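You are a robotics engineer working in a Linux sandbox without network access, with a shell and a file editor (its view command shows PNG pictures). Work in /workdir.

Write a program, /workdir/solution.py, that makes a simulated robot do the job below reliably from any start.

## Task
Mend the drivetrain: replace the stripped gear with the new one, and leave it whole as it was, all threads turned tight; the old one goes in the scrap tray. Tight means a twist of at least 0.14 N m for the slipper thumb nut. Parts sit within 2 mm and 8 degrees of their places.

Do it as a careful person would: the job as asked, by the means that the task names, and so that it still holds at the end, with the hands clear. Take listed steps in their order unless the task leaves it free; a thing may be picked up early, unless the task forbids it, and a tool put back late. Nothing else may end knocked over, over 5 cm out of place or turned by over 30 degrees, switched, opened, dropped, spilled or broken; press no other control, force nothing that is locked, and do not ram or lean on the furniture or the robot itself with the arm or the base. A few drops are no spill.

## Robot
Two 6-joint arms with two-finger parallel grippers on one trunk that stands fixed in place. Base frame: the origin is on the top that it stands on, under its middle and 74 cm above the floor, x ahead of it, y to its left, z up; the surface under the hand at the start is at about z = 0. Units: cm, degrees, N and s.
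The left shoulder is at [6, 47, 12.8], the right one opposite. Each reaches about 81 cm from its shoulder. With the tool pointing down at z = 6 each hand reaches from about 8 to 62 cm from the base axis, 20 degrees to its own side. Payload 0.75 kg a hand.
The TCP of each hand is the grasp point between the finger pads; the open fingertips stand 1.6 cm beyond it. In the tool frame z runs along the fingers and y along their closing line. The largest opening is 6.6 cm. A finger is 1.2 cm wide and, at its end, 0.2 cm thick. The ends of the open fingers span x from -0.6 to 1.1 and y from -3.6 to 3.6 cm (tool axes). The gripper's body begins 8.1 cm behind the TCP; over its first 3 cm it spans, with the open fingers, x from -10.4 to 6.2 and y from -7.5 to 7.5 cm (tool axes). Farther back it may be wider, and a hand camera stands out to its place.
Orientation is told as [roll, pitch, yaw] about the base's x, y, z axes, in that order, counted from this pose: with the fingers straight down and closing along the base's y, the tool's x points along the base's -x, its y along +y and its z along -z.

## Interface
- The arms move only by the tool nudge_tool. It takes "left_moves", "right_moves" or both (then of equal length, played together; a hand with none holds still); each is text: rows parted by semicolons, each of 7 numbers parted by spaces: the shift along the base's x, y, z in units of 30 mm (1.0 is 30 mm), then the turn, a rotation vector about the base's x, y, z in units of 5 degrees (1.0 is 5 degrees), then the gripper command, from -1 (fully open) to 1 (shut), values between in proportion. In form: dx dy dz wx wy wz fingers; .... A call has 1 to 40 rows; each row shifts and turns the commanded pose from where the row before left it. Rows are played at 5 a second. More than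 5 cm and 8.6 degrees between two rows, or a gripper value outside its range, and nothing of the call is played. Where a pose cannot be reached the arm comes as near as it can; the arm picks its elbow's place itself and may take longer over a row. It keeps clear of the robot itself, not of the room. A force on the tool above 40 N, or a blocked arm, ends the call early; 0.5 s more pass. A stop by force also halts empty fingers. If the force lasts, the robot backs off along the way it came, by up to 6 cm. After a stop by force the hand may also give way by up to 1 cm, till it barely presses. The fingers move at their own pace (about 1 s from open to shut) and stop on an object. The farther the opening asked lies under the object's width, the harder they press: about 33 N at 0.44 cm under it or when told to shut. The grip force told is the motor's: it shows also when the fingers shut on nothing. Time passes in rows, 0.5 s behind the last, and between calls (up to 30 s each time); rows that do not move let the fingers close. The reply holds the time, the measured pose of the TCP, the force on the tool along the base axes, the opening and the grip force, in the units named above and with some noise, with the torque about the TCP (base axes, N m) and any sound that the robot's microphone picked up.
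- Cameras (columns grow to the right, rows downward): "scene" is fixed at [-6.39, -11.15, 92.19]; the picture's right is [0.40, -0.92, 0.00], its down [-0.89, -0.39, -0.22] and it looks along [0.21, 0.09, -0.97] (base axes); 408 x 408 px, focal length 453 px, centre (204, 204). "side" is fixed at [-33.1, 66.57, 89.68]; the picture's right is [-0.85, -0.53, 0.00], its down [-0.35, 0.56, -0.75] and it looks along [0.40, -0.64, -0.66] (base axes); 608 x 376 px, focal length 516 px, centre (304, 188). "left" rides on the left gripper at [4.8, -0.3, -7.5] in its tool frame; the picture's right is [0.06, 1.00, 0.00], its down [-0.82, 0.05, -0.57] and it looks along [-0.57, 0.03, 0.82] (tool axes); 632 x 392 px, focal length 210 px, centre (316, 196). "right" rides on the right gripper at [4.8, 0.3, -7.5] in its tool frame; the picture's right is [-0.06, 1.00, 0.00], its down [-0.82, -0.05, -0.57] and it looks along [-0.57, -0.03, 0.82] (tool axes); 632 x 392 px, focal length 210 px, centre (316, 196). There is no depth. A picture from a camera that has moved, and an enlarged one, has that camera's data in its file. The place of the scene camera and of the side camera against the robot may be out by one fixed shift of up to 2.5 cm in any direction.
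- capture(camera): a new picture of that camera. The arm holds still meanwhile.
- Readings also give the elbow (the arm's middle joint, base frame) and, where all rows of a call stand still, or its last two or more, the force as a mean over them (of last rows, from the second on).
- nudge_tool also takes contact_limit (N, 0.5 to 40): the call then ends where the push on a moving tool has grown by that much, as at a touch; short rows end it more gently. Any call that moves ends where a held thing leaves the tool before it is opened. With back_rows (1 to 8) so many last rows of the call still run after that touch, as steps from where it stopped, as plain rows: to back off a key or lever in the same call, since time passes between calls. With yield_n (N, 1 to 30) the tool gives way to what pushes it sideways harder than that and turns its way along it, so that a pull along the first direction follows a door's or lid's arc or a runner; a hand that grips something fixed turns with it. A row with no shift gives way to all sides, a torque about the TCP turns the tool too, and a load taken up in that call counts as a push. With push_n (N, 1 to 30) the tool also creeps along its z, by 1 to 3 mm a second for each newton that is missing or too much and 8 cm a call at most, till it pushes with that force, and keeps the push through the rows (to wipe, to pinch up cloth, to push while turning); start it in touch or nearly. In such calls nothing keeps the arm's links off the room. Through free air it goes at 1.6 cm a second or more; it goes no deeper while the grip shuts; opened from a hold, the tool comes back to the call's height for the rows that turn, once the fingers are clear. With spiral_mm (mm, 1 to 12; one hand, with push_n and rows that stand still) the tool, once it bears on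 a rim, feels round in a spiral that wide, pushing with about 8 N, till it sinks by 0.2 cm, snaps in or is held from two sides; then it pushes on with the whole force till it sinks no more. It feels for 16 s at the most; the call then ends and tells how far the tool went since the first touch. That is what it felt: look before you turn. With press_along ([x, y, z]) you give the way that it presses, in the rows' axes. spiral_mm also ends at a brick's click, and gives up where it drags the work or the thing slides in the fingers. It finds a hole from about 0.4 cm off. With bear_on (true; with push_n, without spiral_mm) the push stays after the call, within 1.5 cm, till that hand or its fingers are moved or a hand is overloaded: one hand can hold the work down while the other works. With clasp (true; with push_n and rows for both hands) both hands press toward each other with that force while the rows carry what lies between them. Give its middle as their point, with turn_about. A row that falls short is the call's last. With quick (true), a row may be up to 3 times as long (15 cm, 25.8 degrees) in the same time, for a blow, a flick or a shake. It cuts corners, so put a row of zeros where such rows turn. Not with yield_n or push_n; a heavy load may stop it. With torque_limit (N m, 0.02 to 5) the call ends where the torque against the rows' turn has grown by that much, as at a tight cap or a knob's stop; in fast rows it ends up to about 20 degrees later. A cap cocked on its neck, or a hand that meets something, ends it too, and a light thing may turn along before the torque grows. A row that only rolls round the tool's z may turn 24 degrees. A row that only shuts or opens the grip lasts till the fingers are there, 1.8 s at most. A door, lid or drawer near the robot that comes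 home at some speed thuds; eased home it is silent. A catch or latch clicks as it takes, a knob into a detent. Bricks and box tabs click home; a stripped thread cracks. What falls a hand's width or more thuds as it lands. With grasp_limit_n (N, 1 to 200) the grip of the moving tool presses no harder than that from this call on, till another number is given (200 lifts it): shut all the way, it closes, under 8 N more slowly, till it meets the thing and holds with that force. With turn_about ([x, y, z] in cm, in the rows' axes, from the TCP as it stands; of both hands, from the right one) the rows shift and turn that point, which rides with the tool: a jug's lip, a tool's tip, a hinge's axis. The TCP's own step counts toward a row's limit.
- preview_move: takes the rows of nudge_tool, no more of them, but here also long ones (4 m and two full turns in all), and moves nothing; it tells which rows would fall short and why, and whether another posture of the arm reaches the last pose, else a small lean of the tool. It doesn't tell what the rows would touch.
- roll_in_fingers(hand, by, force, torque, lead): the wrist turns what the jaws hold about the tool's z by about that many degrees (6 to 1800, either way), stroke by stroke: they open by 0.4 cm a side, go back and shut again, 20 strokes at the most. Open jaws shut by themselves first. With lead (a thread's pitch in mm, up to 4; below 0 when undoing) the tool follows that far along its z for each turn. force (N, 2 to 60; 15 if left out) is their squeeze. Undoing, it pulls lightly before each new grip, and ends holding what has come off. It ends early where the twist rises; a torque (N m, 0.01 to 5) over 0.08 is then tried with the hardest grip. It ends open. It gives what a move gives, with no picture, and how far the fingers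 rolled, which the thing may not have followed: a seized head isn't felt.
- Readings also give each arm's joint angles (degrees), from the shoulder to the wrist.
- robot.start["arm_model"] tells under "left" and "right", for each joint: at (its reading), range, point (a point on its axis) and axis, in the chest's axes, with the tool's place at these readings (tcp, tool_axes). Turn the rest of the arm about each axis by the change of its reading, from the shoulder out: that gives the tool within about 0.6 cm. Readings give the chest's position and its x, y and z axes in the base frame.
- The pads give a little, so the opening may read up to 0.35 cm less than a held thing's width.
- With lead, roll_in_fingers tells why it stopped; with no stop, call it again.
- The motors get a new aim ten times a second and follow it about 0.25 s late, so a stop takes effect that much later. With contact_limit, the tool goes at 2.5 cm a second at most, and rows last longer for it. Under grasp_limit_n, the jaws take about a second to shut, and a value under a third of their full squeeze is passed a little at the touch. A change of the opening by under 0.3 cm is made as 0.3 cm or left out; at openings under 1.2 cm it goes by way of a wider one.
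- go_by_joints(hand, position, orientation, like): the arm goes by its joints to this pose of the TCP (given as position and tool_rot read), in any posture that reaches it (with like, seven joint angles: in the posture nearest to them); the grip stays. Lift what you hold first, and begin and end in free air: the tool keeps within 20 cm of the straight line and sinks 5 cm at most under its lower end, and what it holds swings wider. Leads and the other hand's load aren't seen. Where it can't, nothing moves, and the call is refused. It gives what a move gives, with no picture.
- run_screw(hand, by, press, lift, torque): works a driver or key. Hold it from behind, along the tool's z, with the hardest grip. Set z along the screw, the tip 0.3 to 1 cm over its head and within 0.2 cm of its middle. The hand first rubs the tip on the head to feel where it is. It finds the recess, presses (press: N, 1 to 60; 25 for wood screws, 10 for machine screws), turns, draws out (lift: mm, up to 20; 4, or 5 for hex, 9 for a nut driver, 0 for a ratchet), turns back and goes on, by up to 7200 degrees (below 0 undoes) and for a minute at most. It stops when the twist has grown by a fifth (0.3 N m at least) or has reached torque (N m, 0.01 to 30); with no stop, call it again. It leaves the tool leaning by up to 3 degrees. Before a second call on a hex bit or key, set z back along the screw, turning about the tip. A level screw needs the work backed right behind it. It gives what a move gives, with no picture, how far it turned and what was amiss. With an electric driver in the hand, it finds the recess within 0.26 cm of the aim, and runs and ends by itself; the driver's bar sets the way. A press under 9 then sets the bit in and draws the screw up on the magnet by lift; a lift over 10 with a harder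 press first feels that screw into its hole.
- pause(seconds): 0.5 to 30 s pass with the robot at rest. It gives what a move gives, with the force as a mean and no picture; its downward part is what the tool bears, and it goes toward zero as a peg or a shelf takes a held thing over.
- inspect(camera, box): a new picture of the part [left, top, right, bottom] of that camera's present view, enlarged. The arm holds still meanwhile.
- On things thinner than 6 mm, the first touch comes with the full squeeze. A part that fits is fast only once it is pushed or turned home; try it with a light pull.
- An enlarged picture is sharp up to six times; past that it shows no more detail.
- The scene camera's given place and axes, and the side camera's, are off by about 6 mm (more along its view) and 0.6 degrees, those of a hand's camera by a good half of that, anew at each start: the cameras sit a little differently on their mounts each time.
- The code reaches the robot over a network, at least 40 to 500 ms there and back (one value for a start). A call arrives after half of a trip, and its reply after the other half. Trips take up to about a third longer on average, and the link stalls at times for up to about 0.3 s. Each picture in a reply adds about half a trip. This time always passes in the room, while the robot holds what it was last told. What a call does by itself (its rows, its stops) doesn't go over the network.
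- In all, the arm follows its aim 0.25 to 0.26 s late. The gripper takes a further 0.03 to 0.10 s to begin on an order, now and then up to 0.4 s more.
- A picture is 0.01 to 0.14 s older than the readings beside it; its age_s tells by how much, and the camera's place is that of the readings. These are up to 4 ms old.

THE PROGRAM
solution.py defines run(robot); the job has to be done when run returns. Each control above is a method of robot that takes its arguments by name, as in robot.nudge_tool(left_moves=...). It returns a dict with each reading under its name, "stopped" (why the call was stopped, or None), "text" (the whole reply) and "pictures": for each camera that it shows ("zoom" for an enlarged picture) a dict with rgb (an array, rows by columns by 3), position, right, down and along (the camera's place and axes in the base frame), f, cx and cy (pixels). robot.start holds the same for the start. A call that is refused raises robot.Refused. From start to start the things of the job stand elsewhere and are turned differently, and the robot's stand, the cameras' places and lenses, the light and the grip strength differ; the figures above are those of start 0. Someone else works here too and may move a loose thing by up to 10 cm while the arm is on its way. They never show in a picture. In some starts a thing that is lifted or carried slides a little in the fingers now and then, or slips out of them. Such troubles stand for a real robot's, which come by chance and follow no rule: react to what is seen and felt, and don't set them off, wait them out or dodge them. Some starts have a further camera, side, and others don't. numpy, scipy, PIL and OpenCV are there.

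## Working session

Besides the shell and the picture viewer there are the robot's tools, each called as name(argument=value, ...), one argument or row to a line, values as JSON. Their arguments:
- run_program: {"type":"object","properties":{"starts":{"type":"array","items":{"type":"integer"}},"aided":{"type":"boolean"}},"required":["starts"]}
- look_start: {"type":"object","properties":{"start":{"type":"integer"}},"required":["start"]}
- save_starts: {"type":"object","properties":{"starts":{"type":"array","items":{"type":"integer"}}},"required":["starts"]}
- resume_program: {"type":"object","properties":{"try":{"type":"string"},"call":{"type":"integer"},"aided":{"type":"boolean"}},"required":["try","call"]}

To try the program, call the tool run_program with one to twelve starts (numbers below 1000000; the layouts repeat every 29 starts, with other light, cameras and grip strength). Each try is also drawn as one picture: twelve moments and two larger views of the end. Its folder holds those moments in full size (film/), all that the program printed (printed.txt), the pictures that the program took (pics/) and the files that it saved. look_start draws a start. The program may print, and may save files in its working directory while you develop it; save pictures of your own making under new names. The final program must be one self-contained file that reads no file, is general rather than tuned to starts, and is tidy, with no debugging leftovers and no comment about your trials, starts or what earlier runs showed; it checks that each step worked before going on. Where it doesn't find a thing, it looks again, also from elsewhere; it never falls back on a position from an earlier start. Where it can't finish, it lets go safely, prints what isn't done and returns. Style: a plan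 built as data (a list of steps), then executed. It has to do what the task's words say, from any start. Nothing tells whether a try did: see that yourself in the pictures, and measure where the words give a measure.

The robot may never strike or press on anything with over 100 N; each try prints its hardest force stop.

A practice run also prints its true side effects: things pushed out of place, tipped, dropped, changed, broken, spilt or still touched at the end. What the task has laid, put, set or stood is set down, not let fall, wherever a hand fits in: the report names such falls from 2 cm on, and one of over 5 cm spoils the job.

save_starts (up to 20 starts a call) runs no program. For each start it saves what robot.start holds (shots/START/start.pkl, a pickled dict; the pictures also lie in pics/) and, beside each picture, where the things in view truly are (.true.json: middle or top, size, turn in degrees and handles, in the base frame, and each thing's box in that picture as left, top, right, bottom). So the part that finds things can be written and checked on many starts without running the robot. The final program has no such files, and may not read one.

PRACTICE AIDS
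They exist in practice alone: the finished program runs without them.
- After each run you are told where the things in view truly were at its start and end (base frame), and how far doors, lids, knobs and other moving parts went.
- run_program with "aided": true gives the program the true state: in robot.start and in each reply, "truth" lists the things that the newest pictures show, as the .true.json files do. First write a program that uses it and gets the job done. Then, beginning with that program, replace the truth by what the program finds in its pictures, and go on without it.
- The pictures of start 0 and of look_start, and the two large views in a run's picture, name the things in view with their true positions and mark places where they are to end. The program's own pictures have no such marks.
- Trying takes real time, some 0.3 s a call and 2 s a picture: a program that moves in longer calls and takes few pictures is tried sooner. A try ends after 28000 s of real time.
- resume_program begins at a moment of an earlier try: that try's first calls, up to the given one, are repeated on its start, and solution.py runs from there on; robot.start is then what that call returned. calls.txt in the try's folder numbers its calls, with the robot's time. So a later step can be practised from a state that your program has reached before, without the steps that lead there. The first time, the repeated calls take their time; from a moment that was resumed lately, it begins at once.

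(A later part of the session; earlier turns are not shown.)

run_program(
  starts=[1013,1014,1015,1016,1017,1018,1019,1020],
  aided=true,
)

```text
start 1013: the program ran to its end; ended at 387 s after 276 calls; force stops 6, the hardest at 60 N; side effects: sp worn was dropped, not set down; picture: runs/038_start1013/film.png
truly, at the start (base frame, cm): motor unit middle [18.0, -6.0, 4.5], turned -76.0 degrees; new gear middle [15.4, 22.0, 1.9], turned -66.0 degrees; slipper thumb nut middle [17.6, -4.5, 9.2], turned -76.0 degrees; stripped gear middle [17.6, -4.5, 8.0], turned -76.0 degrees; scrap top [16.2, -23.4, 0.4], turned -84.0 degrees; leaflet middle [43.9, -2.3, 13.3], turned -74.0 degrees; scrap tray middle [16.2, -23.4, 1.4], turned -84.0 degrees; orange phase lead middle [40.3, -45.9, 1.0]; second lead board middle [42.8, -45.9, 0.4], turned -90.0 degrees; spares board middle [13.1, 21.0, 1.0], turned -66.0 degrees; orange bullet plug middle [49.5, -43.7, 1.3], turned -90.0 degrees; orange bullet plug middle [49.5, -48.1, 1.3], turned -90.0 degrees; blue phase lead middle [40.4, 41.7, 1.0]; blue bullet plug middle [49.5, 39.5, 1.3], turned -90.0 degrees
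truly, at the end (base frame, cm): motor unit middle [18.0, -6.0, 4.5], turned -76.0 degrees; new gear middle [15.4, 22.0, 1.9], turned -66.0 degrees; slipper thumb nut middle [24.2, -38.0, 0.7], turned -84.0 degrees; stripped gear middle [25.2, -15.2, 0.5], turned 2.0 degrees; scrap top [16.3, -24.2, 0.4], turned -87.0 degrees; scrap tray middle [16.3, -24.2, 1.4], turned -87.0 degrees; spares board middle [13.1, 21.0, 1.0], turned -66.0 degrees; blue phase lead middle [40.4, 41.7, 1.0]; orange phase lead middle [40.3, -45.9, 1.0]; first lead board middle [42.8, 46.2, 0.4], turned -90.0 degrees; yellow phase lead middle [40.3, 50.7, 1.0]; second lead board middle [42.8, -45.9, 0.4], turned -90.0 degrees; blue bullet plug middle [49.5, 39.5, 1.3], turned -90.0 degrees; blue bullet plug middle [49.5, 43.9, 1.3], turned -90.0 degrees; orange bullet plug middle [49.5, -43.7, 1.3], turned -90.0 degrees; yellow bullet plug middle [49.5, 48.5, 1.3], turned -90.0 degrees
............................................................................................................................................................................................................................................................................................................................................................................................................................................................................................................................................................................................................................................................................................................................................................................................................................................................................................................................................................................................................................................................................................................................................................................................................................................................................................................................................................................................................................................................................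.......................................................................................................................................................................................................................................................................................................................................................................................................................................................................................................................................................................................................................................................................................................................................................................................................................................................................................................................................................................................................................................................................................................................

start 1014: the program ran to its end; ended at 1515 s after 1155 calls; force stops 3, the hardest at 47 N; side effects: none; picture: runs/038_start1014/film.png
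truly, at the start (base frame, cm): motor unit middle [19.5, -5.8, 4.5], turned -59.0 degrees; new gear middle [17.1, 14.5, 1.9], turned -94.0 degrees; slipper thumb nut middle [18.6, -4.5, 9.2], turned -59.0 degrees; stripped gear middle [18.6, -4.5, 8.0], turned -59.0 degrees; scrap top [15.6, -27.0, 0.4], turned -77.0 degrees; leaflet middle [42.0, -8.2, 13.3], turned -97.0 degrees; spares board middle [14.6, 14.7, 1.0], turned -94.0 degrees; scrap tray middle [15.6, -27.0, 1.4], turned -77.0 degrees; blue phase lead middle [40.4, 36.7, 1.0]; blue bullet plug middle [49.5, 34.5, 1.3], turned -90.0 degrees; blue bullet plug middle [49.5, 38.9, 1.3], turned -90.0 degrees; first lead board middle [42.8, 41.2, 0.4], turned -90.0 degrees; orange phase lead middle [40.3, -50.9, 1.0]; second lead board middle [42.8, -50.9, 0.4], turned -90.0 degrees; yellow bullet plug middle [49.5, 43.5, 1.3], turned -90.0 degrees; yellow phase lead middle [40.3, 45.7, 1.0]
truly, at the end (base frame, cm): motor unit middle [19.5, -5.8, 4.5], turned -59.0 degrees; new gear middle [18.6, -4.5, 8.0], turned -66.0 degrees; slipper thumb nut middle [23.9, -40.0, 0.7], turned 178.0 degrees; stripped gear middle [12.5, -30.0, 0.9], turned 76.0 degrees; scrap top [13.0, -29.6, 0.4], turned -100.0 degrees; scrap tray middle [13.0, -29.6, 1.4], turned -100.0 degrees; blue phase lead middle [40.4, 36.7, 1.0]; spares board middle [14.5, 15.1, 1.0], turned -93.0 degrees; yellow phase lead middle [40.3, 45.7, 1.0]; first lead board middle [42.8, 41.2, 0.4], turned -90.0 degrees; orange phase lead middle [40.3, -50.9, 1.0]; leaflet middle [42.0, -8.2, 13.3], turned -97.0 degrees; blue bullet plug middle [49.5, 34.5, 1.3], turned -90.0 degrees; second lead board middle [42.8, -50.9, 0.4], turned -90.0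 degrees; blue bullet plug middle [49.5, 38.9, 1.3], turned -90.0 degrees; yellow bullet plug middle [49.5, 43.5, 1.3], turned -90.0 degrees
...................................................................................................................................................................................................................................................................................................................................................................................................................................................................................................................................................................................................................................................................................................................................................................................................................................................................................................................................................................................................................................................................................................................................................................................................................................................................................................................................................................................................................................................................................................................................................................................................................................................................................................................................................................................................................................................................................................................................................................................................................................................................................................................................................................................................................................................................................................................................................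................................................................................................................................................................................................................................................

start 1015: the program ran to its end; ended at 621 s after 332 calls; force stops 0; side effects: sp worn was dropped, not set down; picture: runs/038_start1015/film.png
truly, at the start (base frame, cm): motor unit middle [19.8, -2.2, 4.5], turned -69.0 degrees; new gear middle [18.2, 19.0, 1.9], turned -96.0 degrees; slipper thumb nut middle [19.3, -0.7, 9.2], turned -69.0 degrees; stripped gear middle [19.3, -0.7, 8.0], turned -69.0 degrees; scrap top [16.3, -24.1, 0.4], turned -67.0 degrees; leaflet middle [43.0, 0.1, 13.3], turned -78.0 degrees; spares board middle [15.7, 19.2, 1.0], turned -96.0 degrees; scrap tray middle [16.3, -24.1, 1.4], turned -67.0 degrees; blue phase lead middle [40.4, 41.7, 1.0]; orange phase lead middle [40.3, -45.9, 1.0]; blue bullet plug middle [49.5, 39.5, 1.3], turned -90.0 degrees; second lead board middle [42.8, -45.9, 0.4], turned -90.0 degrees; orange bullet plug middle [49.5, -43.7, 1.3], turned -90.0 degrees; blue bullet plug middle [49.5, 43.9, 1.3], turned -90.0 degrees; first lead board middle [42.8, 46.2, 0.4], turned -90.0 degrees; orange bullet plug middle [49.5, -48.1, 1.3], turned -90.0 degrees
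truly, at the end (base frame, cm): motor unit middle [19.8, -2.2, 4.5], turned -69.0 degrees; new gear middle [18.2, 19.0, 1.9], turned -96.0 degrees; slipper thumb nut middle [21.8, -38.4, 0.7], turned -40.0 degrees; stripped gear middle [2.5, -8.0, 0.5], turned -143.0 degrees; scrap top [16.3, -24.1, 0.4], turned -67.0 degrees; scrap tray middle [16.3, -24.1, 1.4], turned -67.0 degrees; spares board middle [15.7, 19.2, 1.0], turned -96.0 degrees; blue phase lead middle [40.4, 41.7, 1.0]; orange phase lead middle [40.3, -45.9, 1.0]; second lead board middle [42.8, -45.9, 0.4], turned -90.0 degrees; first lead board middle [42.8, 46.2, 0.4], turned -90.0 degrees; yellow phase lead middle [40.3, 50.7, 1.0]; blue bullet plug middle [49.5, 39.5, 1.3], turned -90.0 degrees; orange bullet plug middle [49.5, -43.7, 1.3], turned -90.0 degrees; blue bullet plug middle [49.5, 43.9, 1.3], turned -90.0 degrees; orange bullet plug middle [49.5, -48.1, 1.3], turned -90.0 degrees
..........................................................................................................................................................................................................................................................................................................................................................................................................................................................................................................................................................................................................................................................................................................................................................................................................................................................................................................................................................................................................................................................................................................................................................................................................................................................................................................................................................................................................................................................................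.........................................................................................................................................................................................................................................................................................................................................................................................................................................................................................................................................................................................................................................................................................................................................................................................................................................................................................................................................................................................................................................................................................................................

start 1016: the program ran to its end; ended at 505 s after 369 calls; force stops 0; side effects: sp worn was dropped, not set down; picture: runs/038_start1016/film.png
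truly, at the start (base frame, cm): motor unit middle [18.5, -1.9, 4.5], turned -109.0 degrees; new gear middle [16.5, 20.3, 1.9], turned -94.0 degrees; slipper thumb nut middle [19.0, -0.4, 9.2], turned -109.0 degrees; stripped gear middle [19.0, -0.4, 8.0], turned -109.0 degrees; scrap top [12.5, -26.3, 0.4], turned -102.0 degrees; leaflet middle [39.6, -1.0, 13.3], turned -92.0 degrees; scrap tray middle [12.5, -26.3, 1.4], turned -102.0 degrees; spares board middle [14.0, 20.5, 1.0], turned -94.0 degrees; orange phase lead middle [40.3, -45.9, 1.0]; orange bullet plug middle [49.5, -43.7, 1.3], turned -90.0 degrees; second lead board middle [42.8, -45.9, 0.4], turned -90.0 degrees; orange bullet plug middle [49.5, -48.1, 1.3], turned -90.0 degrees; blue phase lead middle [40.4, 41.7, 1.0]; blue bullet plug middle [49.5, 39.5, 1.3], turned -90.0 degrees; blue bullet plug middle [49.5, 43.9, 1.3], turned -90.0 degrees; first lead board middle [42.8, 46.2, 0.4], turned -90.0 degrees
truly, at the end (base frame, cm): motor unit middle [18.5, -1.9, 4.5], turned -109.0 degrees; new gear middle [16.5, 20.3, 1.9], turned -94.0 degrees; slipper thumb nut middle [24.0, -37.5, 0.7], turned -62.0 degrees; stripped gear middle [17.5, -11.3, 1.4], turned -115.0 degrees; scrap top [12.5, -26.3, 0.4], turned -102.0 degrees; scrap tray middle [12.5, -26.3, 1.4], turned -102.0 degrees; spares board middle [14.0, 20.5, 1.0], turned -94.0 degrees; blue phase lead middle [40.4, 41.7, 1.0]; orange phase lead middle [40.3, -45.9, 1.0]; first lead board middle [42.8, 46.2, 0.4], turned -90.0 degrees; yellow phase lead middle [40.3, 50.7, 1.0]; second lead board middle [42.8, -45.9, 0.4], turned -90.0 degrees; blue bullet plug middle [49.5, 39.5, 1.3], turned -90.0 degrees; blue bullet plug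 middle [49.5, 43.9, 1.3], turned -90.0 degrees; orange bullet plug middle [49.5, -43.7, 1.3], turned -90.0 degrees; yellow bullet plug middle [49.5, 48.5, 1.3], turned -90.0 degrees
.........................................................................................................................................................................................................................................................................................................................................................................................................................................................................................................................................................................................................................................................................................................................................................................................................................................................................................................................................................................................................................................................................................................................................................................................................................................................................................................................................................................................................................................................................................................................................................................................................................................................................................................................................................................................................................................................................................................................................................................................................................................................................................................................................................................................................................................................................................................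..........................................................................................................................................................................................................................................................................................

start 1017: the program ran to its end; ended at 747 s after 656 calls; force stops 0; side effects: none; picture: runs/038_start1017/film.png
truly, at the start (base frame, cm): motor unit middle [19.9, 1.7, 4.5], turned -101.0 degrees; new gear middle [17.9, 20.8, 1.9], turned -91.0 degrees; slipper thumb nut middle [20.2, 3.2, 9.2], turned -101.0 degrees; stripped gear middle [20.2, 3.2, 8.0], turned -101.0 degrees; scrap top [14.2, -23.7, 0.4], turned -94.0 degrees; leaflet middle [43.1, 1.0, 13.3], turned -88.0 degrees; spares board middle [15.4, 20.8, 1.0], turned -91.0 degrees; scrap tray middle [14.2, -23.7, 1.4], turned -94.0 degrees; blue phase lead middle [40.4, 41.7, 1.0]; blue bullet plug middle [49.5, 39.5, 1.3], turned -90.0 degrees; first lead board middle [42.8, 46.2, 0.4], turned -90.0 degrees; blue bullet plug middle [49.5, 43.9, 1.3], turned -90.0 degrees; orange phase lead middle [40.4, -45.9, 1.0]; orange bullet plug middle [49.6, -43.7, 1.3], turned -90.0 degrees; second lead board middle [42.8, -45.9, 0.4], turned -90.0 degrees; yellow phase lead middle [40.3, 50.7, 1.0]
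truly, at the end (base frame, cm): motor unit middle [19.9, 1.7, 4.5], turned -101.0 degrees; new gear middle [20.2, 3.3, 8.0], turned -40.0 degrees; slipper thumb nut middle [22.7, -35.2, 1.0], turned -112.0 degrees; stripped gear middle [13.7, -23.7, 0.9], turned 141.0 degrees; scrap top [14.1, -23.7, 0.4], turned -94.0 degrees; scrap tray middle [14.1, -23.7, 1.4], turned -94.0 degrees; spares board middle [15.9, 20.4, 1.0], turned -91.0 degrees; blue phase lead middle [40.4, 41.7, 1.0]; orange phase lead middle [40.4, -45.9, 1.0]; second lead board middle [42.8, -45.9, 0.4], turned -90.0 degrees; first lead board middle [42.8, 46.2, 0.4], turned -90.0 degrees; yellow phase lead middle [40.3, 50.7, 1.0]; blue bullet plug middle [49.5, 39.5, 1.3], turned -90.0 degrees; orange bullet plug middle [49.6, -43.7, 1.3], turned -90.0 degrees; blue bullet plug middle [49.5, 43.9, 1.3], turned -90.0 degrees; orange bullet plug middle [49.6, -48.1, 1.3], turned -90.0 degrees
.........................................................................................................................................................................................................................................................................................................................................................................................................................................................................................................................................................................................................................................................................................................................................................................................................................................................................................................................................................................................................................................................................................................................................................................................................................................................................................................................................................................................................................................................................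..........................................................................................................................................................................................................................................................................................................................................................................................................................................................................................................................................................................................................................................................................................................................................................................................................................................................................................................................................................................................................................................................................................................................

start 1018: the program ran to its end; ended at 659 s after 506 calls; force stops 0; side effects: sp worn was dropped, not set down; picture: runs/038_start1018/film.png
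truly, at the start (base frame, cm): motor unit middle [17.2, -2.5, 4.5], turned -79.0 degrees; new gear middle [16.2, 20.3, 1.9], turned -88.0 degrees; slipper thumb nut middle [16.9, -0.9, 9.2], turned -79.0 degrees; stripped gear middle [16.9, -0.9, 8.0], turned -79.0 degrees; scrap top [13.2, -26.2, 0.4], turned -81.0 degrees; leaflet middle [39.9, -0.4, 13.3], turned -80.0 degrees; scrap tray middle [13.2, -26.2, 1.4], turned -81.0 degrees; orange phase lead middle [40.3, -45.9, 1.0]; second lead board middle [42.8, -45.9, 0.4], turned -90.0 degrees; orange bullet plug middle [49.5, -43.7, 1.3], turned -90.0 degrees; spares board middle [13.7, 20.2, 1.0], turned -88.0 degrees; orange bullet plug middle [49.5, -48.1, 1.3], turned -90.0 degrees; blue phase lead middle [40.4, 41.7, 1.0]; blue bullet plug middle [49.5, 39.5, 1.3], turned -90.0 degrees; blue bullet plug middle [49.5, 43.9, 1.3], turned -90.0 degrees; first lead board middle [42.8, 46.2, 0.4], turned -90.0 degrees
truly, at the end (base frame, cm): motor unit middle [17.2, -2.5, 4.5], turned -79.0 degrees; new gear middle [16.9, -0.9, 8.0], turned -79.0 degrees; slipper thumb nut middle [21.5, -10.5, 1.0], turned 80.0 degrees; stripped gear middle [15.5, -25.4, 0.9], turned 5.0 degrees; scrap top [13.2, -26.2, 0.4], turned -80.0 degrees; scrap tray middle [13.2, -26.2, 1.4], turned -80.0 degrees; spares board middle [13.7, 20.2, 1.0], turned -88.0 degrees; blue phase lead middle [40.4, 41.7, 1.0]; orange phase lead middle [40.3, -45.9, 1.0]; first lead board middle [42.8, 46.2, 0.4], turned -90.0 degrees; second lead board middle [42.8, -45.9, 0.4], turned -90.0 degrees; orange bullet plug middle [49.5, -43.7, 1.3], turned -90.0 degrees; leaflet middle [39.9, -0.4, 13.3], turned -80.0 degrees; orange bullet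 plug middle [49.5, -48.1, 1.3], turned -90.0 degrees
..........................................................................................................................................................................................................................................................................................................................................................................................................................................................................................................................................................................................................................................................................................................................................................................................................................................................................................................................................................................................................................................................................................................................................................................................................................................................................................................................................................................................................................................................................................................................................................................................................................................................................................................................................................................................................................................................................................................................................................................................................................................................................................................................................................................................................................................................................................................................................................................................................................................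.........................................................................................................................................................

start 1019: the program ran to its end; ended at 485 s after 318 calls; force stops 6, the hardest at 66 N; side effects: sp worn was dropped, not set down; picture: runs/038_start1019/film.png
truly, at the start (base frame, cm): motor unit middle [15.7, -6.6, 4.5], turned -103.0 degrees; new gear middle [18.0, 17.6, 1.9], turned -87.0 degrees; slipper thumb nut middle [16.1, -5.1, 9.2], turned -103.0 degrees; stripped gear middle [16.1, -5.1, 8.0], turned -103.0 degrees; scrap top [12.4, -25.8, 0.4], turned -95.0 degrees; leaflet middle [43.1, -0.6, 13.3], turned -106.0 degrees; orange phase lead middle [40.4, -45.9, 1.0]; orange bullet plug middle [49.6, -43.7, 1.3], turned -90.0 degrees; second lead board middle [42.8, -45.9, 0.4], turned -90.0 degrees; orange bullet plug middle [49.6, -48.1, 1.3], turned -90.0 degrees; spares board middle [15.5, 17.4, 1.0], turned -87.0 degrees; scrap tray middle [12.4, -25.8, 1.4], turned -95.0 degrees; blue phase lead middle [40.4, 41.7, 1.0]; blue bullet plug middle [49.5, 39.5, 1.3], turned -90.0 degrees
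truly, at the end (base frame, cm): motor unit middle [15.7, -6.6, 4.5], turned -103.0 degrees; new gear middle [18.0, 17.6, 1.9], turned -87.0 degrees; slipper thumb nut middle [24.0, -37.7, 0.7], turned -66.0 degrees; stripped gear middle [21.4, -13.7, 1.3], turned 121.0 degrees; scrap top [12.4, -25.8, 0.4], turned -95.0 degrees; scrap tray middle [12.4, -25.8, 1.4], turned -95.0 degrees; spares board middle [15.5, 17.4, 1.0], turned -87.0 degrees; blue phase lead middle [40.4, 41.7, 1.0]; orange phase lead middle [40.4, -45.9, 1.0]; first lead board middle [42.8, 46.2, 0.4], turned -90.0 degrees; yellow phase lead middle [40.3, 50.7, 1.0]; second lead board middle [42.8, -45.9, 0.4], turned -90.0 degrees; blue bullet plug middle [49.5, 39.5, 1.3], turned -90.0 degrees; blue bullet plug middle [49.5, 43.9, 1.3], turned -90.0 degrees; orange bullet plug middle [49.6, -43.7, 1.3], turned -90.0 degrees; yellow bullet plug middle [49.5, 48.5, 1.3], turned -90.0 degrees
.........................................................................................................................................................................................................................................................................................................................................................................................................................................................................................................................................................................................................................................................................................................................................................................................................................................................................................................................................................................................................................................................................................................................................................................................................................................................................................................................................................................................................................................................................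..........................................................................................................................................................................................................................................................................................................................................................................................................................................................................................................................................................................................................................................................................................................................................................................................................................................................................................................................................................................................................................................................................................................................

start 1020: the program ran to its end; ended at 543 s after 302 calls; force stops 0; side effects: none; picture: runs/038_start1020/film.png
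truly, at the start (base frame, cm): motor unit middle [15.3, -6.5, 4.5], turned -83.0 degrees; new gear middle [10.5, 14.8, 1.9], turned -92.0 degrees; slipper thumb nut middle [15.1, -4.9, 9.2], turned -83.0 degrees; stripped gear middle [15.1, -4.9, 8.0], turned -83.0 degrees; scrap top [12.7, -26.9, 0.4], turned -105.0 degrees; yellow bullet plug middle [44.5, 47.9, 1.3], turned -90.0 degrees; yellow bullet plug middle [44.5, 43.5, 1.3], turned -90.0 degrees; yellow phase lead middle [35.3, 45.7, 1.0]; first lead board middle [37.8, 41.2, 0.4], turned -90.0 degrees; blue bullet plug middle [44.5, 38.9, 1.3], turned -90.0 degrees; orange bullet plug middle [44.5, -48.7, 1.3], turned -90.0 degrees; blue phase lead middle [35.4, 36.7, 1.0]; orange phase lead middle [35.3, -50.9, 1.0]; blue bullet plug middle [44.5, 34.5, 1.3], turned -90.0 degrees; second lead board middle [37.8, -50.9, 0.4], turned -90.0 degrees; orange bullet plug middle [44.5, -53.1, 1.3], turned -90.0 degrees
truly, at the end (base frame, cm): motor unit middle [15.3, -6.5, 4.5], turned -83.0 degrees; new gear middle [10.5, 14.8, 1.9], turned -92.0 degrees; slipper thumb nut middle [24.0, -38.1, 0.7], turned -42.0 degrees; stripped gear middle [17.6, -12.0, 2.1], turned -29.0 degrees; scrap top [12.7, -26.9, 0.4], turned -105.0 degrees; scrap tray middle [12.7, -26.9, 1.4], turned -105.0 degrees; blue phase lead middle [35.4, 36.7, 1.0]; first lead board middle [37.8, 41.2, 0.4], turned -90.0 degrees; yellow phase lead middle [35.3, 45.7, 1.0]; spares board middle [8.0, 14.9, 1.0], turned -92.0 degrees; orange phase lead middle [35.3, -50.9, 1.0]; blue bullet plug middle [44.5, 34.5, 1.3], turned -90.0 degrees; blue bullet plug middle [44.5, 38.9, 1.3], turned -90.0 degrees; second lead board middle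 [37.8, -50.9, 0.4], turned -90.0 degrees; yellow bullet plug middle [44.5, 43.5, 1.3], turned -90.0 degrees; leaflet middle [36.0, -3.9, 13.3], turned -94.0 degrees
..........................................................................................................................................................................................................................................................................................................................................................................................................................................................................................................................................................................................................................................................................................................................................................................................................................................................................................................................................................................................................................................................................................................................................................................................................................................................................................................................................................................................................................................................................................................................................................................................................................................................................................................................................................................................................................................................................................................................................................................................................................................................................................................................................................................................................................................................................................................................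.........................................................................................................................................................................................................................................................................
```

```bash
cd /workdir; for d in runs/038_start*; do echo "--- $d"; grep -E "^DROP|Trying|GAVE|Traceback|Error|Not done|^=====" $d/printed.txt | grep -v -E "seat_cam|survey|unscrew_nut|set_nut_aside|lift_old" | cut -c1-190 | head -24; done
```

```text
--- runs/038_start1013
DROP stripped gear [ 18.757 -11.877  14.03 ]
DROPPED 
Trying to put the stripped gear in the scrap tray: the stripped gear has slipped from the fingers.
Trying to put the stripped gear in the scrap tray: the right hand is held up: stopped in row 1 (right hand): the force on the tool passed its limit at 54 N (the readings are from after the s
Trying to put the stripped gear in the scrap tray: the right hand is held up: stopped in row 1 (right hand): the force on the tool passed its limit at 60 N (the readings are from after the s
Trying to put the stripped gear in the scrap tray: the right hand is held up: stopped in row 1 (right hand): the force on the tool passed its limit at 59 N (the readings are from after the s
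GAVE UP put the stripped gear in the scrap tray
===== trouble c275 t385 
--- runs/038_start1014
DROP stripped gear [18.46  -5.737 13.463]
DROPPED 
Trying to put the stripped gear in the scrap tray: the stripped gear has slipped from the fingers.
Trying to put the stripped gear in the scrap tray: the right hand is held up: stopped in row 1 (right hand): the force on the tool passed its limit at 47 N (the readings are from after the s
===== scrap_old_gear c250 t423 
DROP new gear [17.581 12.736 13.285]
DROPPED 
Trying to fit the new gear: the new gear has slipped from the fingers.
===== fit_new_gear c359 t545 
DROP nut [ 19.998 -28.437  13.198]
DROPPED 
Trying to start the nut on its thread: the nut has slipped from the fingers.
Trying to start the nut on its thread: the nut and the motor unit do not both show.
Trying to start the nut on its thread: the nut does not catch its thread.
Trying to start the nut on its thread: the nut does not catch its thread.
GAVE UP start the nut on its thread
===== trouble c1154 t1513 
--- runs/038_start1015
DROP stripped gear [18.533 -3.404 13.793]
DROPPED 
Trying to put the stripped gear in the scrap tray: the stripped gear has slipped from the fingers.
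Trying to put the stripped gear in the scrap tray: the stripped gear is not to be seen.
Trying to put the stripped gear in the scrap tray: the stripped gear does not stay in place.
Trying to put the stripped gear in the scrap tray: the stripped gear is not to be seen.
GAVE UP put the stripped gear in the scrap tray
===== trouble c331 t614 
--- runs/038_start1016
DROP stripped gear [18.126 -9.83  14.08 ]
DROPPED 
Trying to put the stripped gear in the scrap tray: the stripped gear has slipped from the fingers.
Trying to put the stripped gear in the scrap tray: the stripped gear does not stay in place.
Trying to put the stripped gear in the scrap tray: the stripped gear does not stay in place.
Trying to put the stripped gear in the scrap tray: the stripped gear does not stay in place.
GAVE UP put the stripped gear in the scrap tray
===== trouble c368 t503 
--- runs/038_start1017
DROP stripped gear [19.143 -4.14  14.243]
DROPPED 
Trying to put the stripped gear in the scrap tray: the stripped gear has slipped from the fingers.
===== scrap_old_gear c285 t428 
DROP new gear [19.013 13.744 13.017]
DROPPED 
Trying to fit the new gear: the new gear has slipped from the fingers.
===== fit_new_gear c403 t538 
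DROP nut [ 24.145 -35.268  13.125]
DROPPED 
Trying to start the nut on its thread: the nut has slipped from the fingers.
Trying to start the nut on its thread: the nut does not stay in place.
Trying to start the nut on its thread: the nut does not stay in place.
Trying to start the nut on its thread: the nut does not stay in place.
GAVE UP start the nut on its thread
===== trouble c655 t744 
--- runs/038_start1018
DROP stripped gear [ 17.674 -21.479  14.81 ]
DROPPED 
Trying to put the stripped gear in the scrap tray: the stripped gear has slipped from the fingers.
===== scrap_old_gear c241 t396 
DROP new gear [16.801 17.546 13.157]
DROPPED 
Trying to fit the new gear: the new gear has slipped from the fingers.
===== fit_new_gear c337 t497 
DROP nut [17.782 -3.485 12.882]
DROPPED 
Trying to start the nut on its thread: the nut has slipped from the fingers.
Trying to start the nut on its thread: the nut does not stay in place.
Trying to start the nut on its thread: the nut does not stay in place.
Trying to start the nut on its thread: the nut does not stay in place.
GAVE UP start the nut on its thread
===== trouble c505 t655 
--- runs/038_start1019
DROP stripped gear [ 17.501 -18.502  14.193]
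DROPPED 
Trying to put the stripped gear in the scrap tray: the stripped gear has slipped from the fingers.
Trying to put the stripped gear in the scrap tray: the right hand is held up: stopped in row 1 (right hand): the force on the tool passed its limit at 49 N (the readings are from after the s
Trying to put the stripped gear in the scrap tray: the right hand is held up: stopped in row 1 (right hand): the force on the tool passed its limit at 45 N (the readings are from after the s
Trying to put the stripped gear in the scrap tray: the right hand is held up: stopped in row 1 (right hand): the force on the tool passed its limit at 45 N (the readings are from after the s
GAVE UP put the stripped gear in the scrap tray
===== trouble c317 t482 
--- runs/038_start1020
DROP stripped gear [ 15.881 -19.287  14.211]
DROPPED 
Trying to put the stripped gear in the scrap tray: the stripped gear has slipped from the fingers.
Trying to put the stripped gear in the scrap tray: the stripped gear does not stay in place.
Trying to put the stripped gear in the scrap tray: the stripped gear does not stay in place.
Trying to put the stripped gear in the scrap tray: the stripped gear does not stay in place.
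GAVE UP put the stripped gear in the scrap tray
===== trouble c301 t540 
```

```bash
cd /workdir; for s in 1013 1019; do echo "--- $s"; grep -A32 -m1 "^DROP " runs/038_start$s/printed.txt | cut -c1-200; done
```

```text
--- 1013
DROP stripped gear [ 18.757 -11.877  14.03 ]
c181 t302 gap r [ 18.688 -12.011  14.03 ] yaw -59.9 lean -0.1 J1 67.9 F [ 2.  6. -2.] Mz 0.0 gap 5.89 str[25.2, -15.3, 0.6] y0 t178
c182 t305 gap r [ 18.688 -12.031  14.06 ] yaw -59.9 lean -0.1 J1 67.9 F [ 3.  7. -2.] Mz 0.0 gap 0.06 str[25.2, -15.2, 0.5] y2 t180
DROPPED 
Trying to put the stripped gear in the scrap tray: the stripped gear has slipped from the fingers.
c185 t309 gap r [ 20.786 -26.268  14.05 ] yaw -20.0 lean 1.0 J1 51.2 F [ 6.  6. -0.] Mz -0.02 gap 6.61 
  see v032 r scrap tray [ 16.09 -24.33   0.02] lean [ 0. -0.] yaw 90.0 share 1.00 79 tilt [-1.4 -3.5]
  see v035 r stripped gear WIDE [ 25.51 -15.73  -0.12] lean [-0.4 -0.3] yaw -0.9 share 0.90 73 tilt [-1.4 -3.5]
  SEEN stripped gear on scrap tray [ 8.6   -9.412 -0.138]
c190 t312 gap r [ 20.787 -26.289  14.04 ] yaw -20.1 lean 0.6 J1 51.2 F [4. 6. 0.] Mz -0.02 gap 6.61 
   go r [ 25.8 -15.7  14.6] in 1.0 n 1  [ 0.01 -0.16  0.78  0.11 -0.52 -0.27]
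  see v036 r stripped gear [ 25.23 -15.45   0.21] lean [-0.4 -0.9] yaw -1.2 share 0.90 104 tilt [-1.4 -3.5]
   go r [ 25.5 -15.4   5.8] in 0.4 n 1  [ 0.14  0.14 -0.28  0.46 -0.53 -0.11]
  see v037 r stripped gear [ 25.26 -15.46   0.25] lean [-0.9 -1.7] yaw -1.7 share 0.76 88 tilt [-1.4 -3.5]
   go r [ 25.6 -15.4   3.4] in 0.12 n 6 FAILED [-0.    0.07 -0.22  0.03  0.3   0.29]
  see v039 r stripped gear WIDE NONE tilt [-1.4 -3.5]
c203 t323 rise 11.01 r [ 25.443 -15.611  12.98 ] yaw 8.3 lean 15.4 J1 50.9 F [ 1.  1. -6.] Mz -0.06 gap 6.61 
   go r [ 27.4 -12.   24. ] in 1.0 n 1  [-0.33 -0.24  0.1   0.27 -0.14 -0.04]
  see v040 r stripped gear [ 25.23 -15.71   0.54] lean [-1.7 -1.8] yaw 0.7 share 0.83 78 tilt [-1.5 -3.5]
   go r [ 25.6 -15.6  14.5] in 1.0 n 1  [ 0.12  0.   -0.14  0.07 -0.25  0.2 ]
  see v041 r stripped gear [ 25.21 -15.64   0.21] lean [-1.7 -2. ] yaw -0.9 share 0.92 107 tilt [-1.5 -3.5]
   go r [ 25.6 -15.6   5.8] in 0.4 n 2  [-0.06 -0.1   0.09 -0.31 -0.23  0.06]
  see v042 r stripped gear [ 25.22 -15.44   0.36] lean [-1.2 -2.1] yaw -1.5 share 0.78 91 tilt [-1.5 -3.5]
   go r [ 25.6 -15.4   3.4] in 0.12 n 7 FAILED [ 0.13 -0.06 -0.28  1.76 -0.05  1.75]
  see v043 r stripped gear [ 25.24 -15.44   0.35] lean [-1.5 -1.6] yaw -0.9 share 0.78 91 tilt [-1.4 -3.5]
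  !! c220 stopped in row 1 (right hand): the force on the tool passed its limit at 47 N (the readings are from after the stop); the commanded pose is now the measured one None []
  !! c222 stopped in row 1 (right hand): the force on the tool passed its limit at 54 N (the readings are from after the stop); the commanded pose is now the measured one None []
Trying to put the stripped gear in the scrap tray: the right hand is held up: stopped in row 1 (right hand): the force on the tool passed its limit at 54 N (the readings are from after the stop); the 
c223 t342 rise 11.04 r [ 25.402 -15.184  13.258] yaw 12.6 lean 20.1 J1 49.2 F [ 1.  0. -8.] Mz -0.07 gap 6.61 
  see v044 r scrap tray [ 15.68 -24.11   0.32] lean [0. 0.] yaw 90.2 share 0.75 55 tilt [-0.8 -3.5]
  see v045 r stripped gear [ 25.25 -15.43   0.26] lean [-1.1 -1.7] yaw -0.9 share 0.89 103 tilt [-0.8 -3.5]
  SEEN stripped gear on scrap tray [ 8.65  -9.595 -0.06 ]
c226 t343 gap r [ 25.405 -15.161  13.326] yaw 12.6 lean 19.8 J1 49.2 F [ 1.  1. -6.] Mz -0.09 gap 6.61 
--- 1019
DROP stripped gear [ 17.501 -18.502  14.193]
c191 t341 gap r [ 17.458 -18.552  14.163] yaw -39.0 lean 13.0 J1 60.5 F [ 3.  6. -0.] Mz -0.04 gap 5.89 str[21.4, -13.7, 1.3] y121 t160
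c192 t344 gap r [ 17.417 -18.603  14.153] yaw -39.1 lean 13.0 J1 60.5 F [ 2.  5. -1.] Mz -0.05 gap 0.0 
DROPPED 
Trying to put the stripped gear in the scrap tray: the stripped gear has slipped from the fingers.
c195 t348 gap r [ 18.448 -28.294  13.739] yaw -19.8 lean 13.2 J1 47.4 F [ 0.  1. -1.] Mz 0.0 gap 6.55 
  see v033 r scrap tray [ 12.75 -26.51  -0.16] lean [0. 0.] yaw 88.7 share 1.00 94 tilt [1.8 1.8]
  see v035 r stripped gear WIDE NONE tilt [1.8 1.8]
   go r [ 22.4 -20.   23. ] in 1.0 n 1  [-0.12 -0.33  0.58  0.35 -0.71  0.28]
  see v038 r stripped gear WIDE [ 21.65 -13.64  -1.06] lean [1.  1.4] yaw 64.5 share 0.56 49 tilt [1.7 1.9]
  see v039 r scrap tray [ 12.86 -26.38  -0.33] lean [-0.  0.] yaw 88.2 share 0.97 126 tilt [2.  2.5]
  SEEN stripped gear on scrap tray [13.014 -8.382 -0.737]
c204 t355 gap r [ 22.131 -19.58   21.485] yaw -0.2 lean 21.3 J1 50.7 F [-5. -6. -4.] Mz -0.05 gap 6.55 
   go r [ 21.7 -13.9  14.6] in 1.0 n 1  [-0.07  0.28  0.52  1.83 -0.67 -0.28]
  see v042 r stripped gear WIDE [ 21.69 -13.99  -0.07] lean [-0.5  0.6] yaw 7.7 share 0.91 105 tilt [1.6 2.8]
   go r [ 21.7 -14.3   5.5] in 0.4 n 2  [ 0.09 -0.01  0.02 -0.11 -0.14  0.22]
  see v045 r stripped gear WIDE [ 21.54 -13.82   0.21] lean [-0.7  1.2] yaw 10.2 share 0.61 71 tilt [1.6 2.8]
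   go r [ 21.6 -14.1   3.3] in 0.12 n 4  [ 0.01 -0.06  0.1  -0.22 -0.07 -0.16]
  see v047 r stripped gear WIDE NONE tilt [1.6 2.8]
c220 t374 rise 17.34 r [ 21.667 -13.535  19.434] yaw -80.0 lean 16.3 J1 60.8 F [ 2.  0. -6.] Mz -0.04 gap 6.55 
   go r [ 27.4 -12.   24. ] in 1.0 n 1  [ 0.06 -0.32  0.23  0.22 -2.02  0.16]
  see v048 r stripped gear [ 21.6  -13.96   0.18] lean [-2.  2.] yaw 6.8 share 0.68 65 tilt [1.9 2.5]
   go r [ 21.7 -14.2  20.6] in 1.0 n 1  [-0.12  0.3  -0.16  1.87  0.22 -0.08]
   go r [ 21.7 -14.2  14.6] in 1.0 n 1  [0.17 0.09 0.08 0.38 0.03 0.05]
  see v051 r stripped gear WIDE [ 21.73 -13.96  -0.06] lean [-0.4  0.3] yaw 7.3 share 0.86 100 tilt [1.5 2.8]
   go r [ 21.8 -14.3   5.6] in 0.4 n 1  [ 0.06  0.21 -0.01  0.38 -0.05  0.02]
  see v054 r stripped gear WIDE [ 21.53 -13.82   0.27] lean [-0.5  1.3] yaw 10.2 share 0.61 71 tilt [1.6 2.8]
   go r [ 21.6 -14.1   3.4] in 0.12 n 3  [ 0.01  0.03 -0.02  0.07  0.07  0.27]
  see v056 r stripped gear WIDE NONE tilt [1.5 2.8]
c237 t395 rise 17.10 r [ 21.883 -13.071  19.545] yaw -80.3 lean 16.5 J1 61.0 F [ 1.  2. -6.] Mz -0.02 gap 6.55 
   go r [ 27.4 -12.   24. ] in 1.0 n 1  [-0.02 -0.14  0.27  0.41 -1.62  0.4 ]
  see v057 r stripped gear [ 21.57 -13.99  -0.06] lean [-1.8  2.2] yaw 5.8 share 0.69 66 tilt [2.  2.5]
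   go r [ 21.6 -14.3  20.6] in 1.0 n 1  [-0.07  0.2  -0.14  1.93  0.52 -0.31]
```

```bash
cd /workdir; python3 - <<'E'
import cv2, numpy as np, glob
ims=[]
for s in range(1013,1021):
    fs=sorted(glob.glob(f'runs/038_start{s}/pics/*scene.png'))
    im=cv2.imread(fs[-1]); im=cv2.resize(im,(408,408)); cv2.putText(im,str(s),(5,20),0,0.7,(0,0,255),2); ims.append(im)
cv2.imwrite('/tmp/m.png', np.vstack([np.hstack(ims[:4]),np.hstack(ims[4:])]))
E
for x in 033_start12:203 033_start6:203 033_start8:317 033_start8:396 034_start13:219 034_start8:321 034_start8:373 035_start20:299 036_start20:292 037_start1002:211 037_start1002:245 037_start1009:189 037_start1012:329; do f=runs/${x%:*}/printed.txt; n=${x#*:}; echo "$x: $(head -$n $f | tac | awk '/^  load|^  grasp/{exit} {print}' | grep -E '^   go|rise|sank' | awk '{printf "%s ", ($1=="go")? "go"$3$4$5$6 : $3$4}' | cut -c1-150)"; done
```

```text
033_start12:203: go[14.3-27.39.1] go[18.2-24.514.6] rise3.28 
033_start6:203: go[17.2-24.29.3] go[21.8-26.814.6] rise3.10 
033_start8:317: go[20.70.314.5]in rise10.13 
033_start8:396: go[15.62.210.6]in rise1.90 sankTrue 
034_start13:219: go[16.8-23.59.2] go[21.4-26.514.6] rise3.41 
034_start8:321: go[20.60.114.5]in rise10.13 
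034_start8:373: go[16.42.214.5]in rise11.51 
035_start20:299: go[17.60.214.5]in rise10.73 
036_start20:292: go[17.60.214.5]in rise10.89 
037_start1002:211: go[24.4-38.18. go[24.4-38.114.5] go[24.-30.20.1] 
037_start1002:245: go[12.6-23.79.3] go[18.1-26.714.6] rise2.87 
037_start1009:189: go[24.4-40.18. go[24.4-40.114.5] go[24.-30.20.1] rise2.17 
037_start1012:329: go[19.8-6.114.5]in rise11.67 
```

View /tmp/m.png

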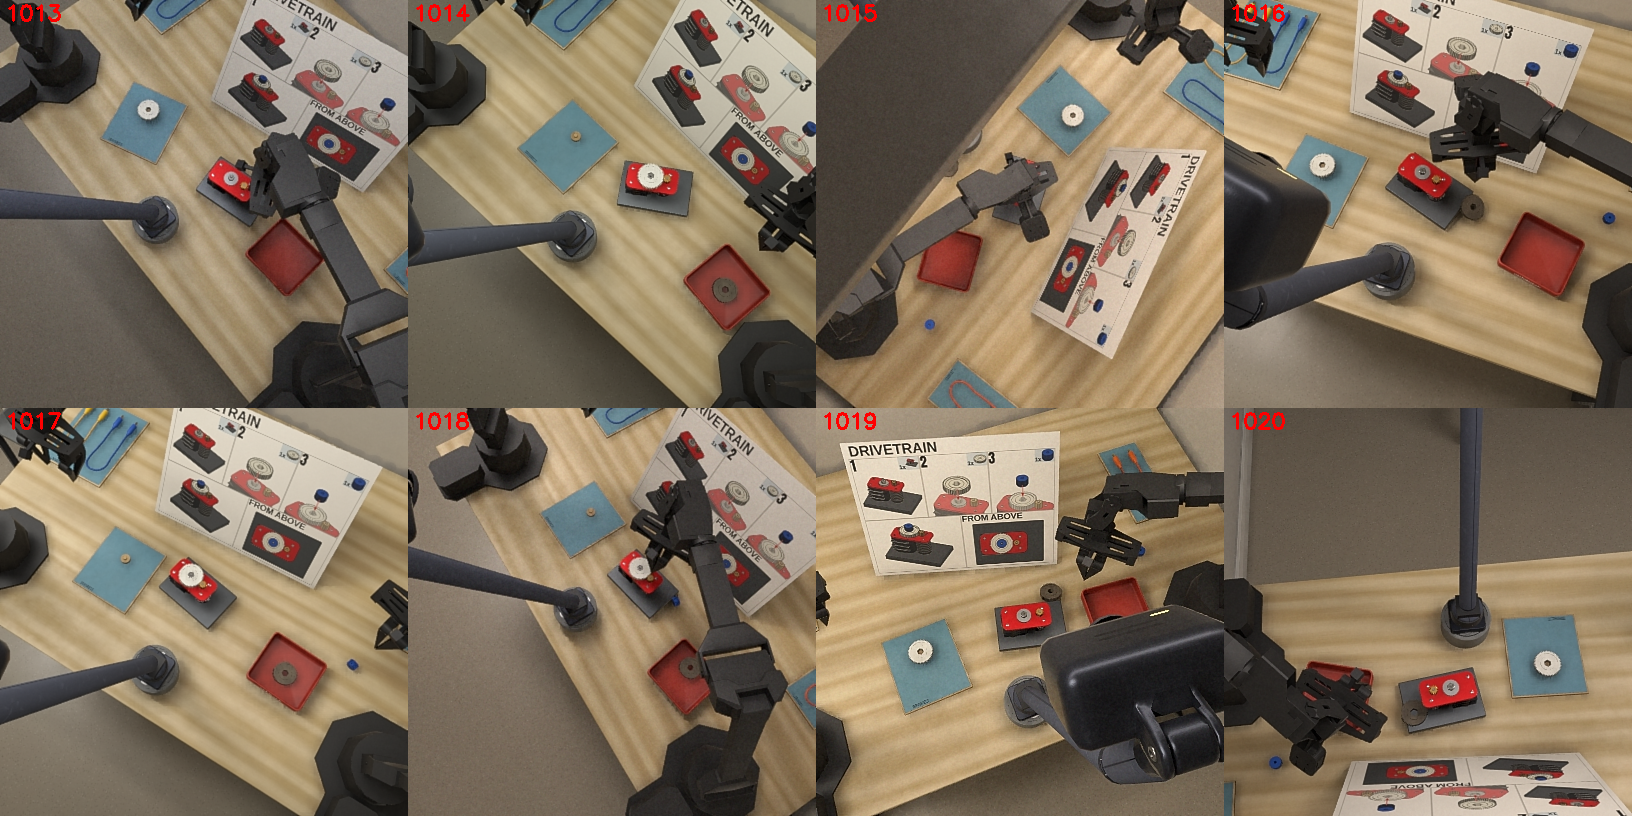

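```bash
cd /workdir; ls runs/038_start1013/film; python3 - <<'E'
import cv2, numpy as np, glob
d='runs/038_start1013/'
ims=[cv2.resize(cv2.imread(glob.glob(d+'v%03d*.jpg'%n)[0]),(632,392)) for n in (35,39,42,43)]
f=sorted(glob.glob(d+'film/*'))
fm=[cv2.resize(cv2.imread(x),(632,392)) for x in f[9:11]]
cv2.imwrite('/tmp/m.png', np.vstack([np.hstack(ims[:2]),np.hstack(ims[2:]),np.hstack(fm)]))
E
sed -n 195,224p runs/038_start1013/calls.txt | cut -c1-200
```

```text
00_0s.png
01_22s.png
02_41s.png
03_66s.png
04_90s.png
05_113s.png
06_137s.png
07_174s.png
08_223s.png
09_278s.png
10_323s.png
11_387s.png
195 316.2 s nudge_tool
196 317.1 s nudge_tool
197 317.9 s nudge_tool
198 318.6 s nudge_tool
199 319.4 s nudge_tool
200 320.2 s nudge_tool
201 320.3 s inspect
202 320.6 s capture
203 323.3 s nudge_tool
204 324.7 s nudge_tool
205 324.8 s inspect
206 326.5 s nudge_tool
207 326.6 s inspect
208 328.1 s nudge_tool
209 328.9 s nudge_tool
210 329.0 s inspect
211 330.2 s nudge_tool
212 331.0 s nudge_tool
213 331.9 s nudge_tool
214 332.6 s nudge_tool
215 333.4 s nudge_tool
216 334.2 s nudge_tool
217 335.0 s nudge_tool
218 335.0 s inspect
219 336.0 s nudge_tool
220 336.9 s nudge_tool
221 337.7 s nudge_tool
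222 338.6 s nudge_tool
223 341.6 s nudge_tool
224 341.6 s inspect
```

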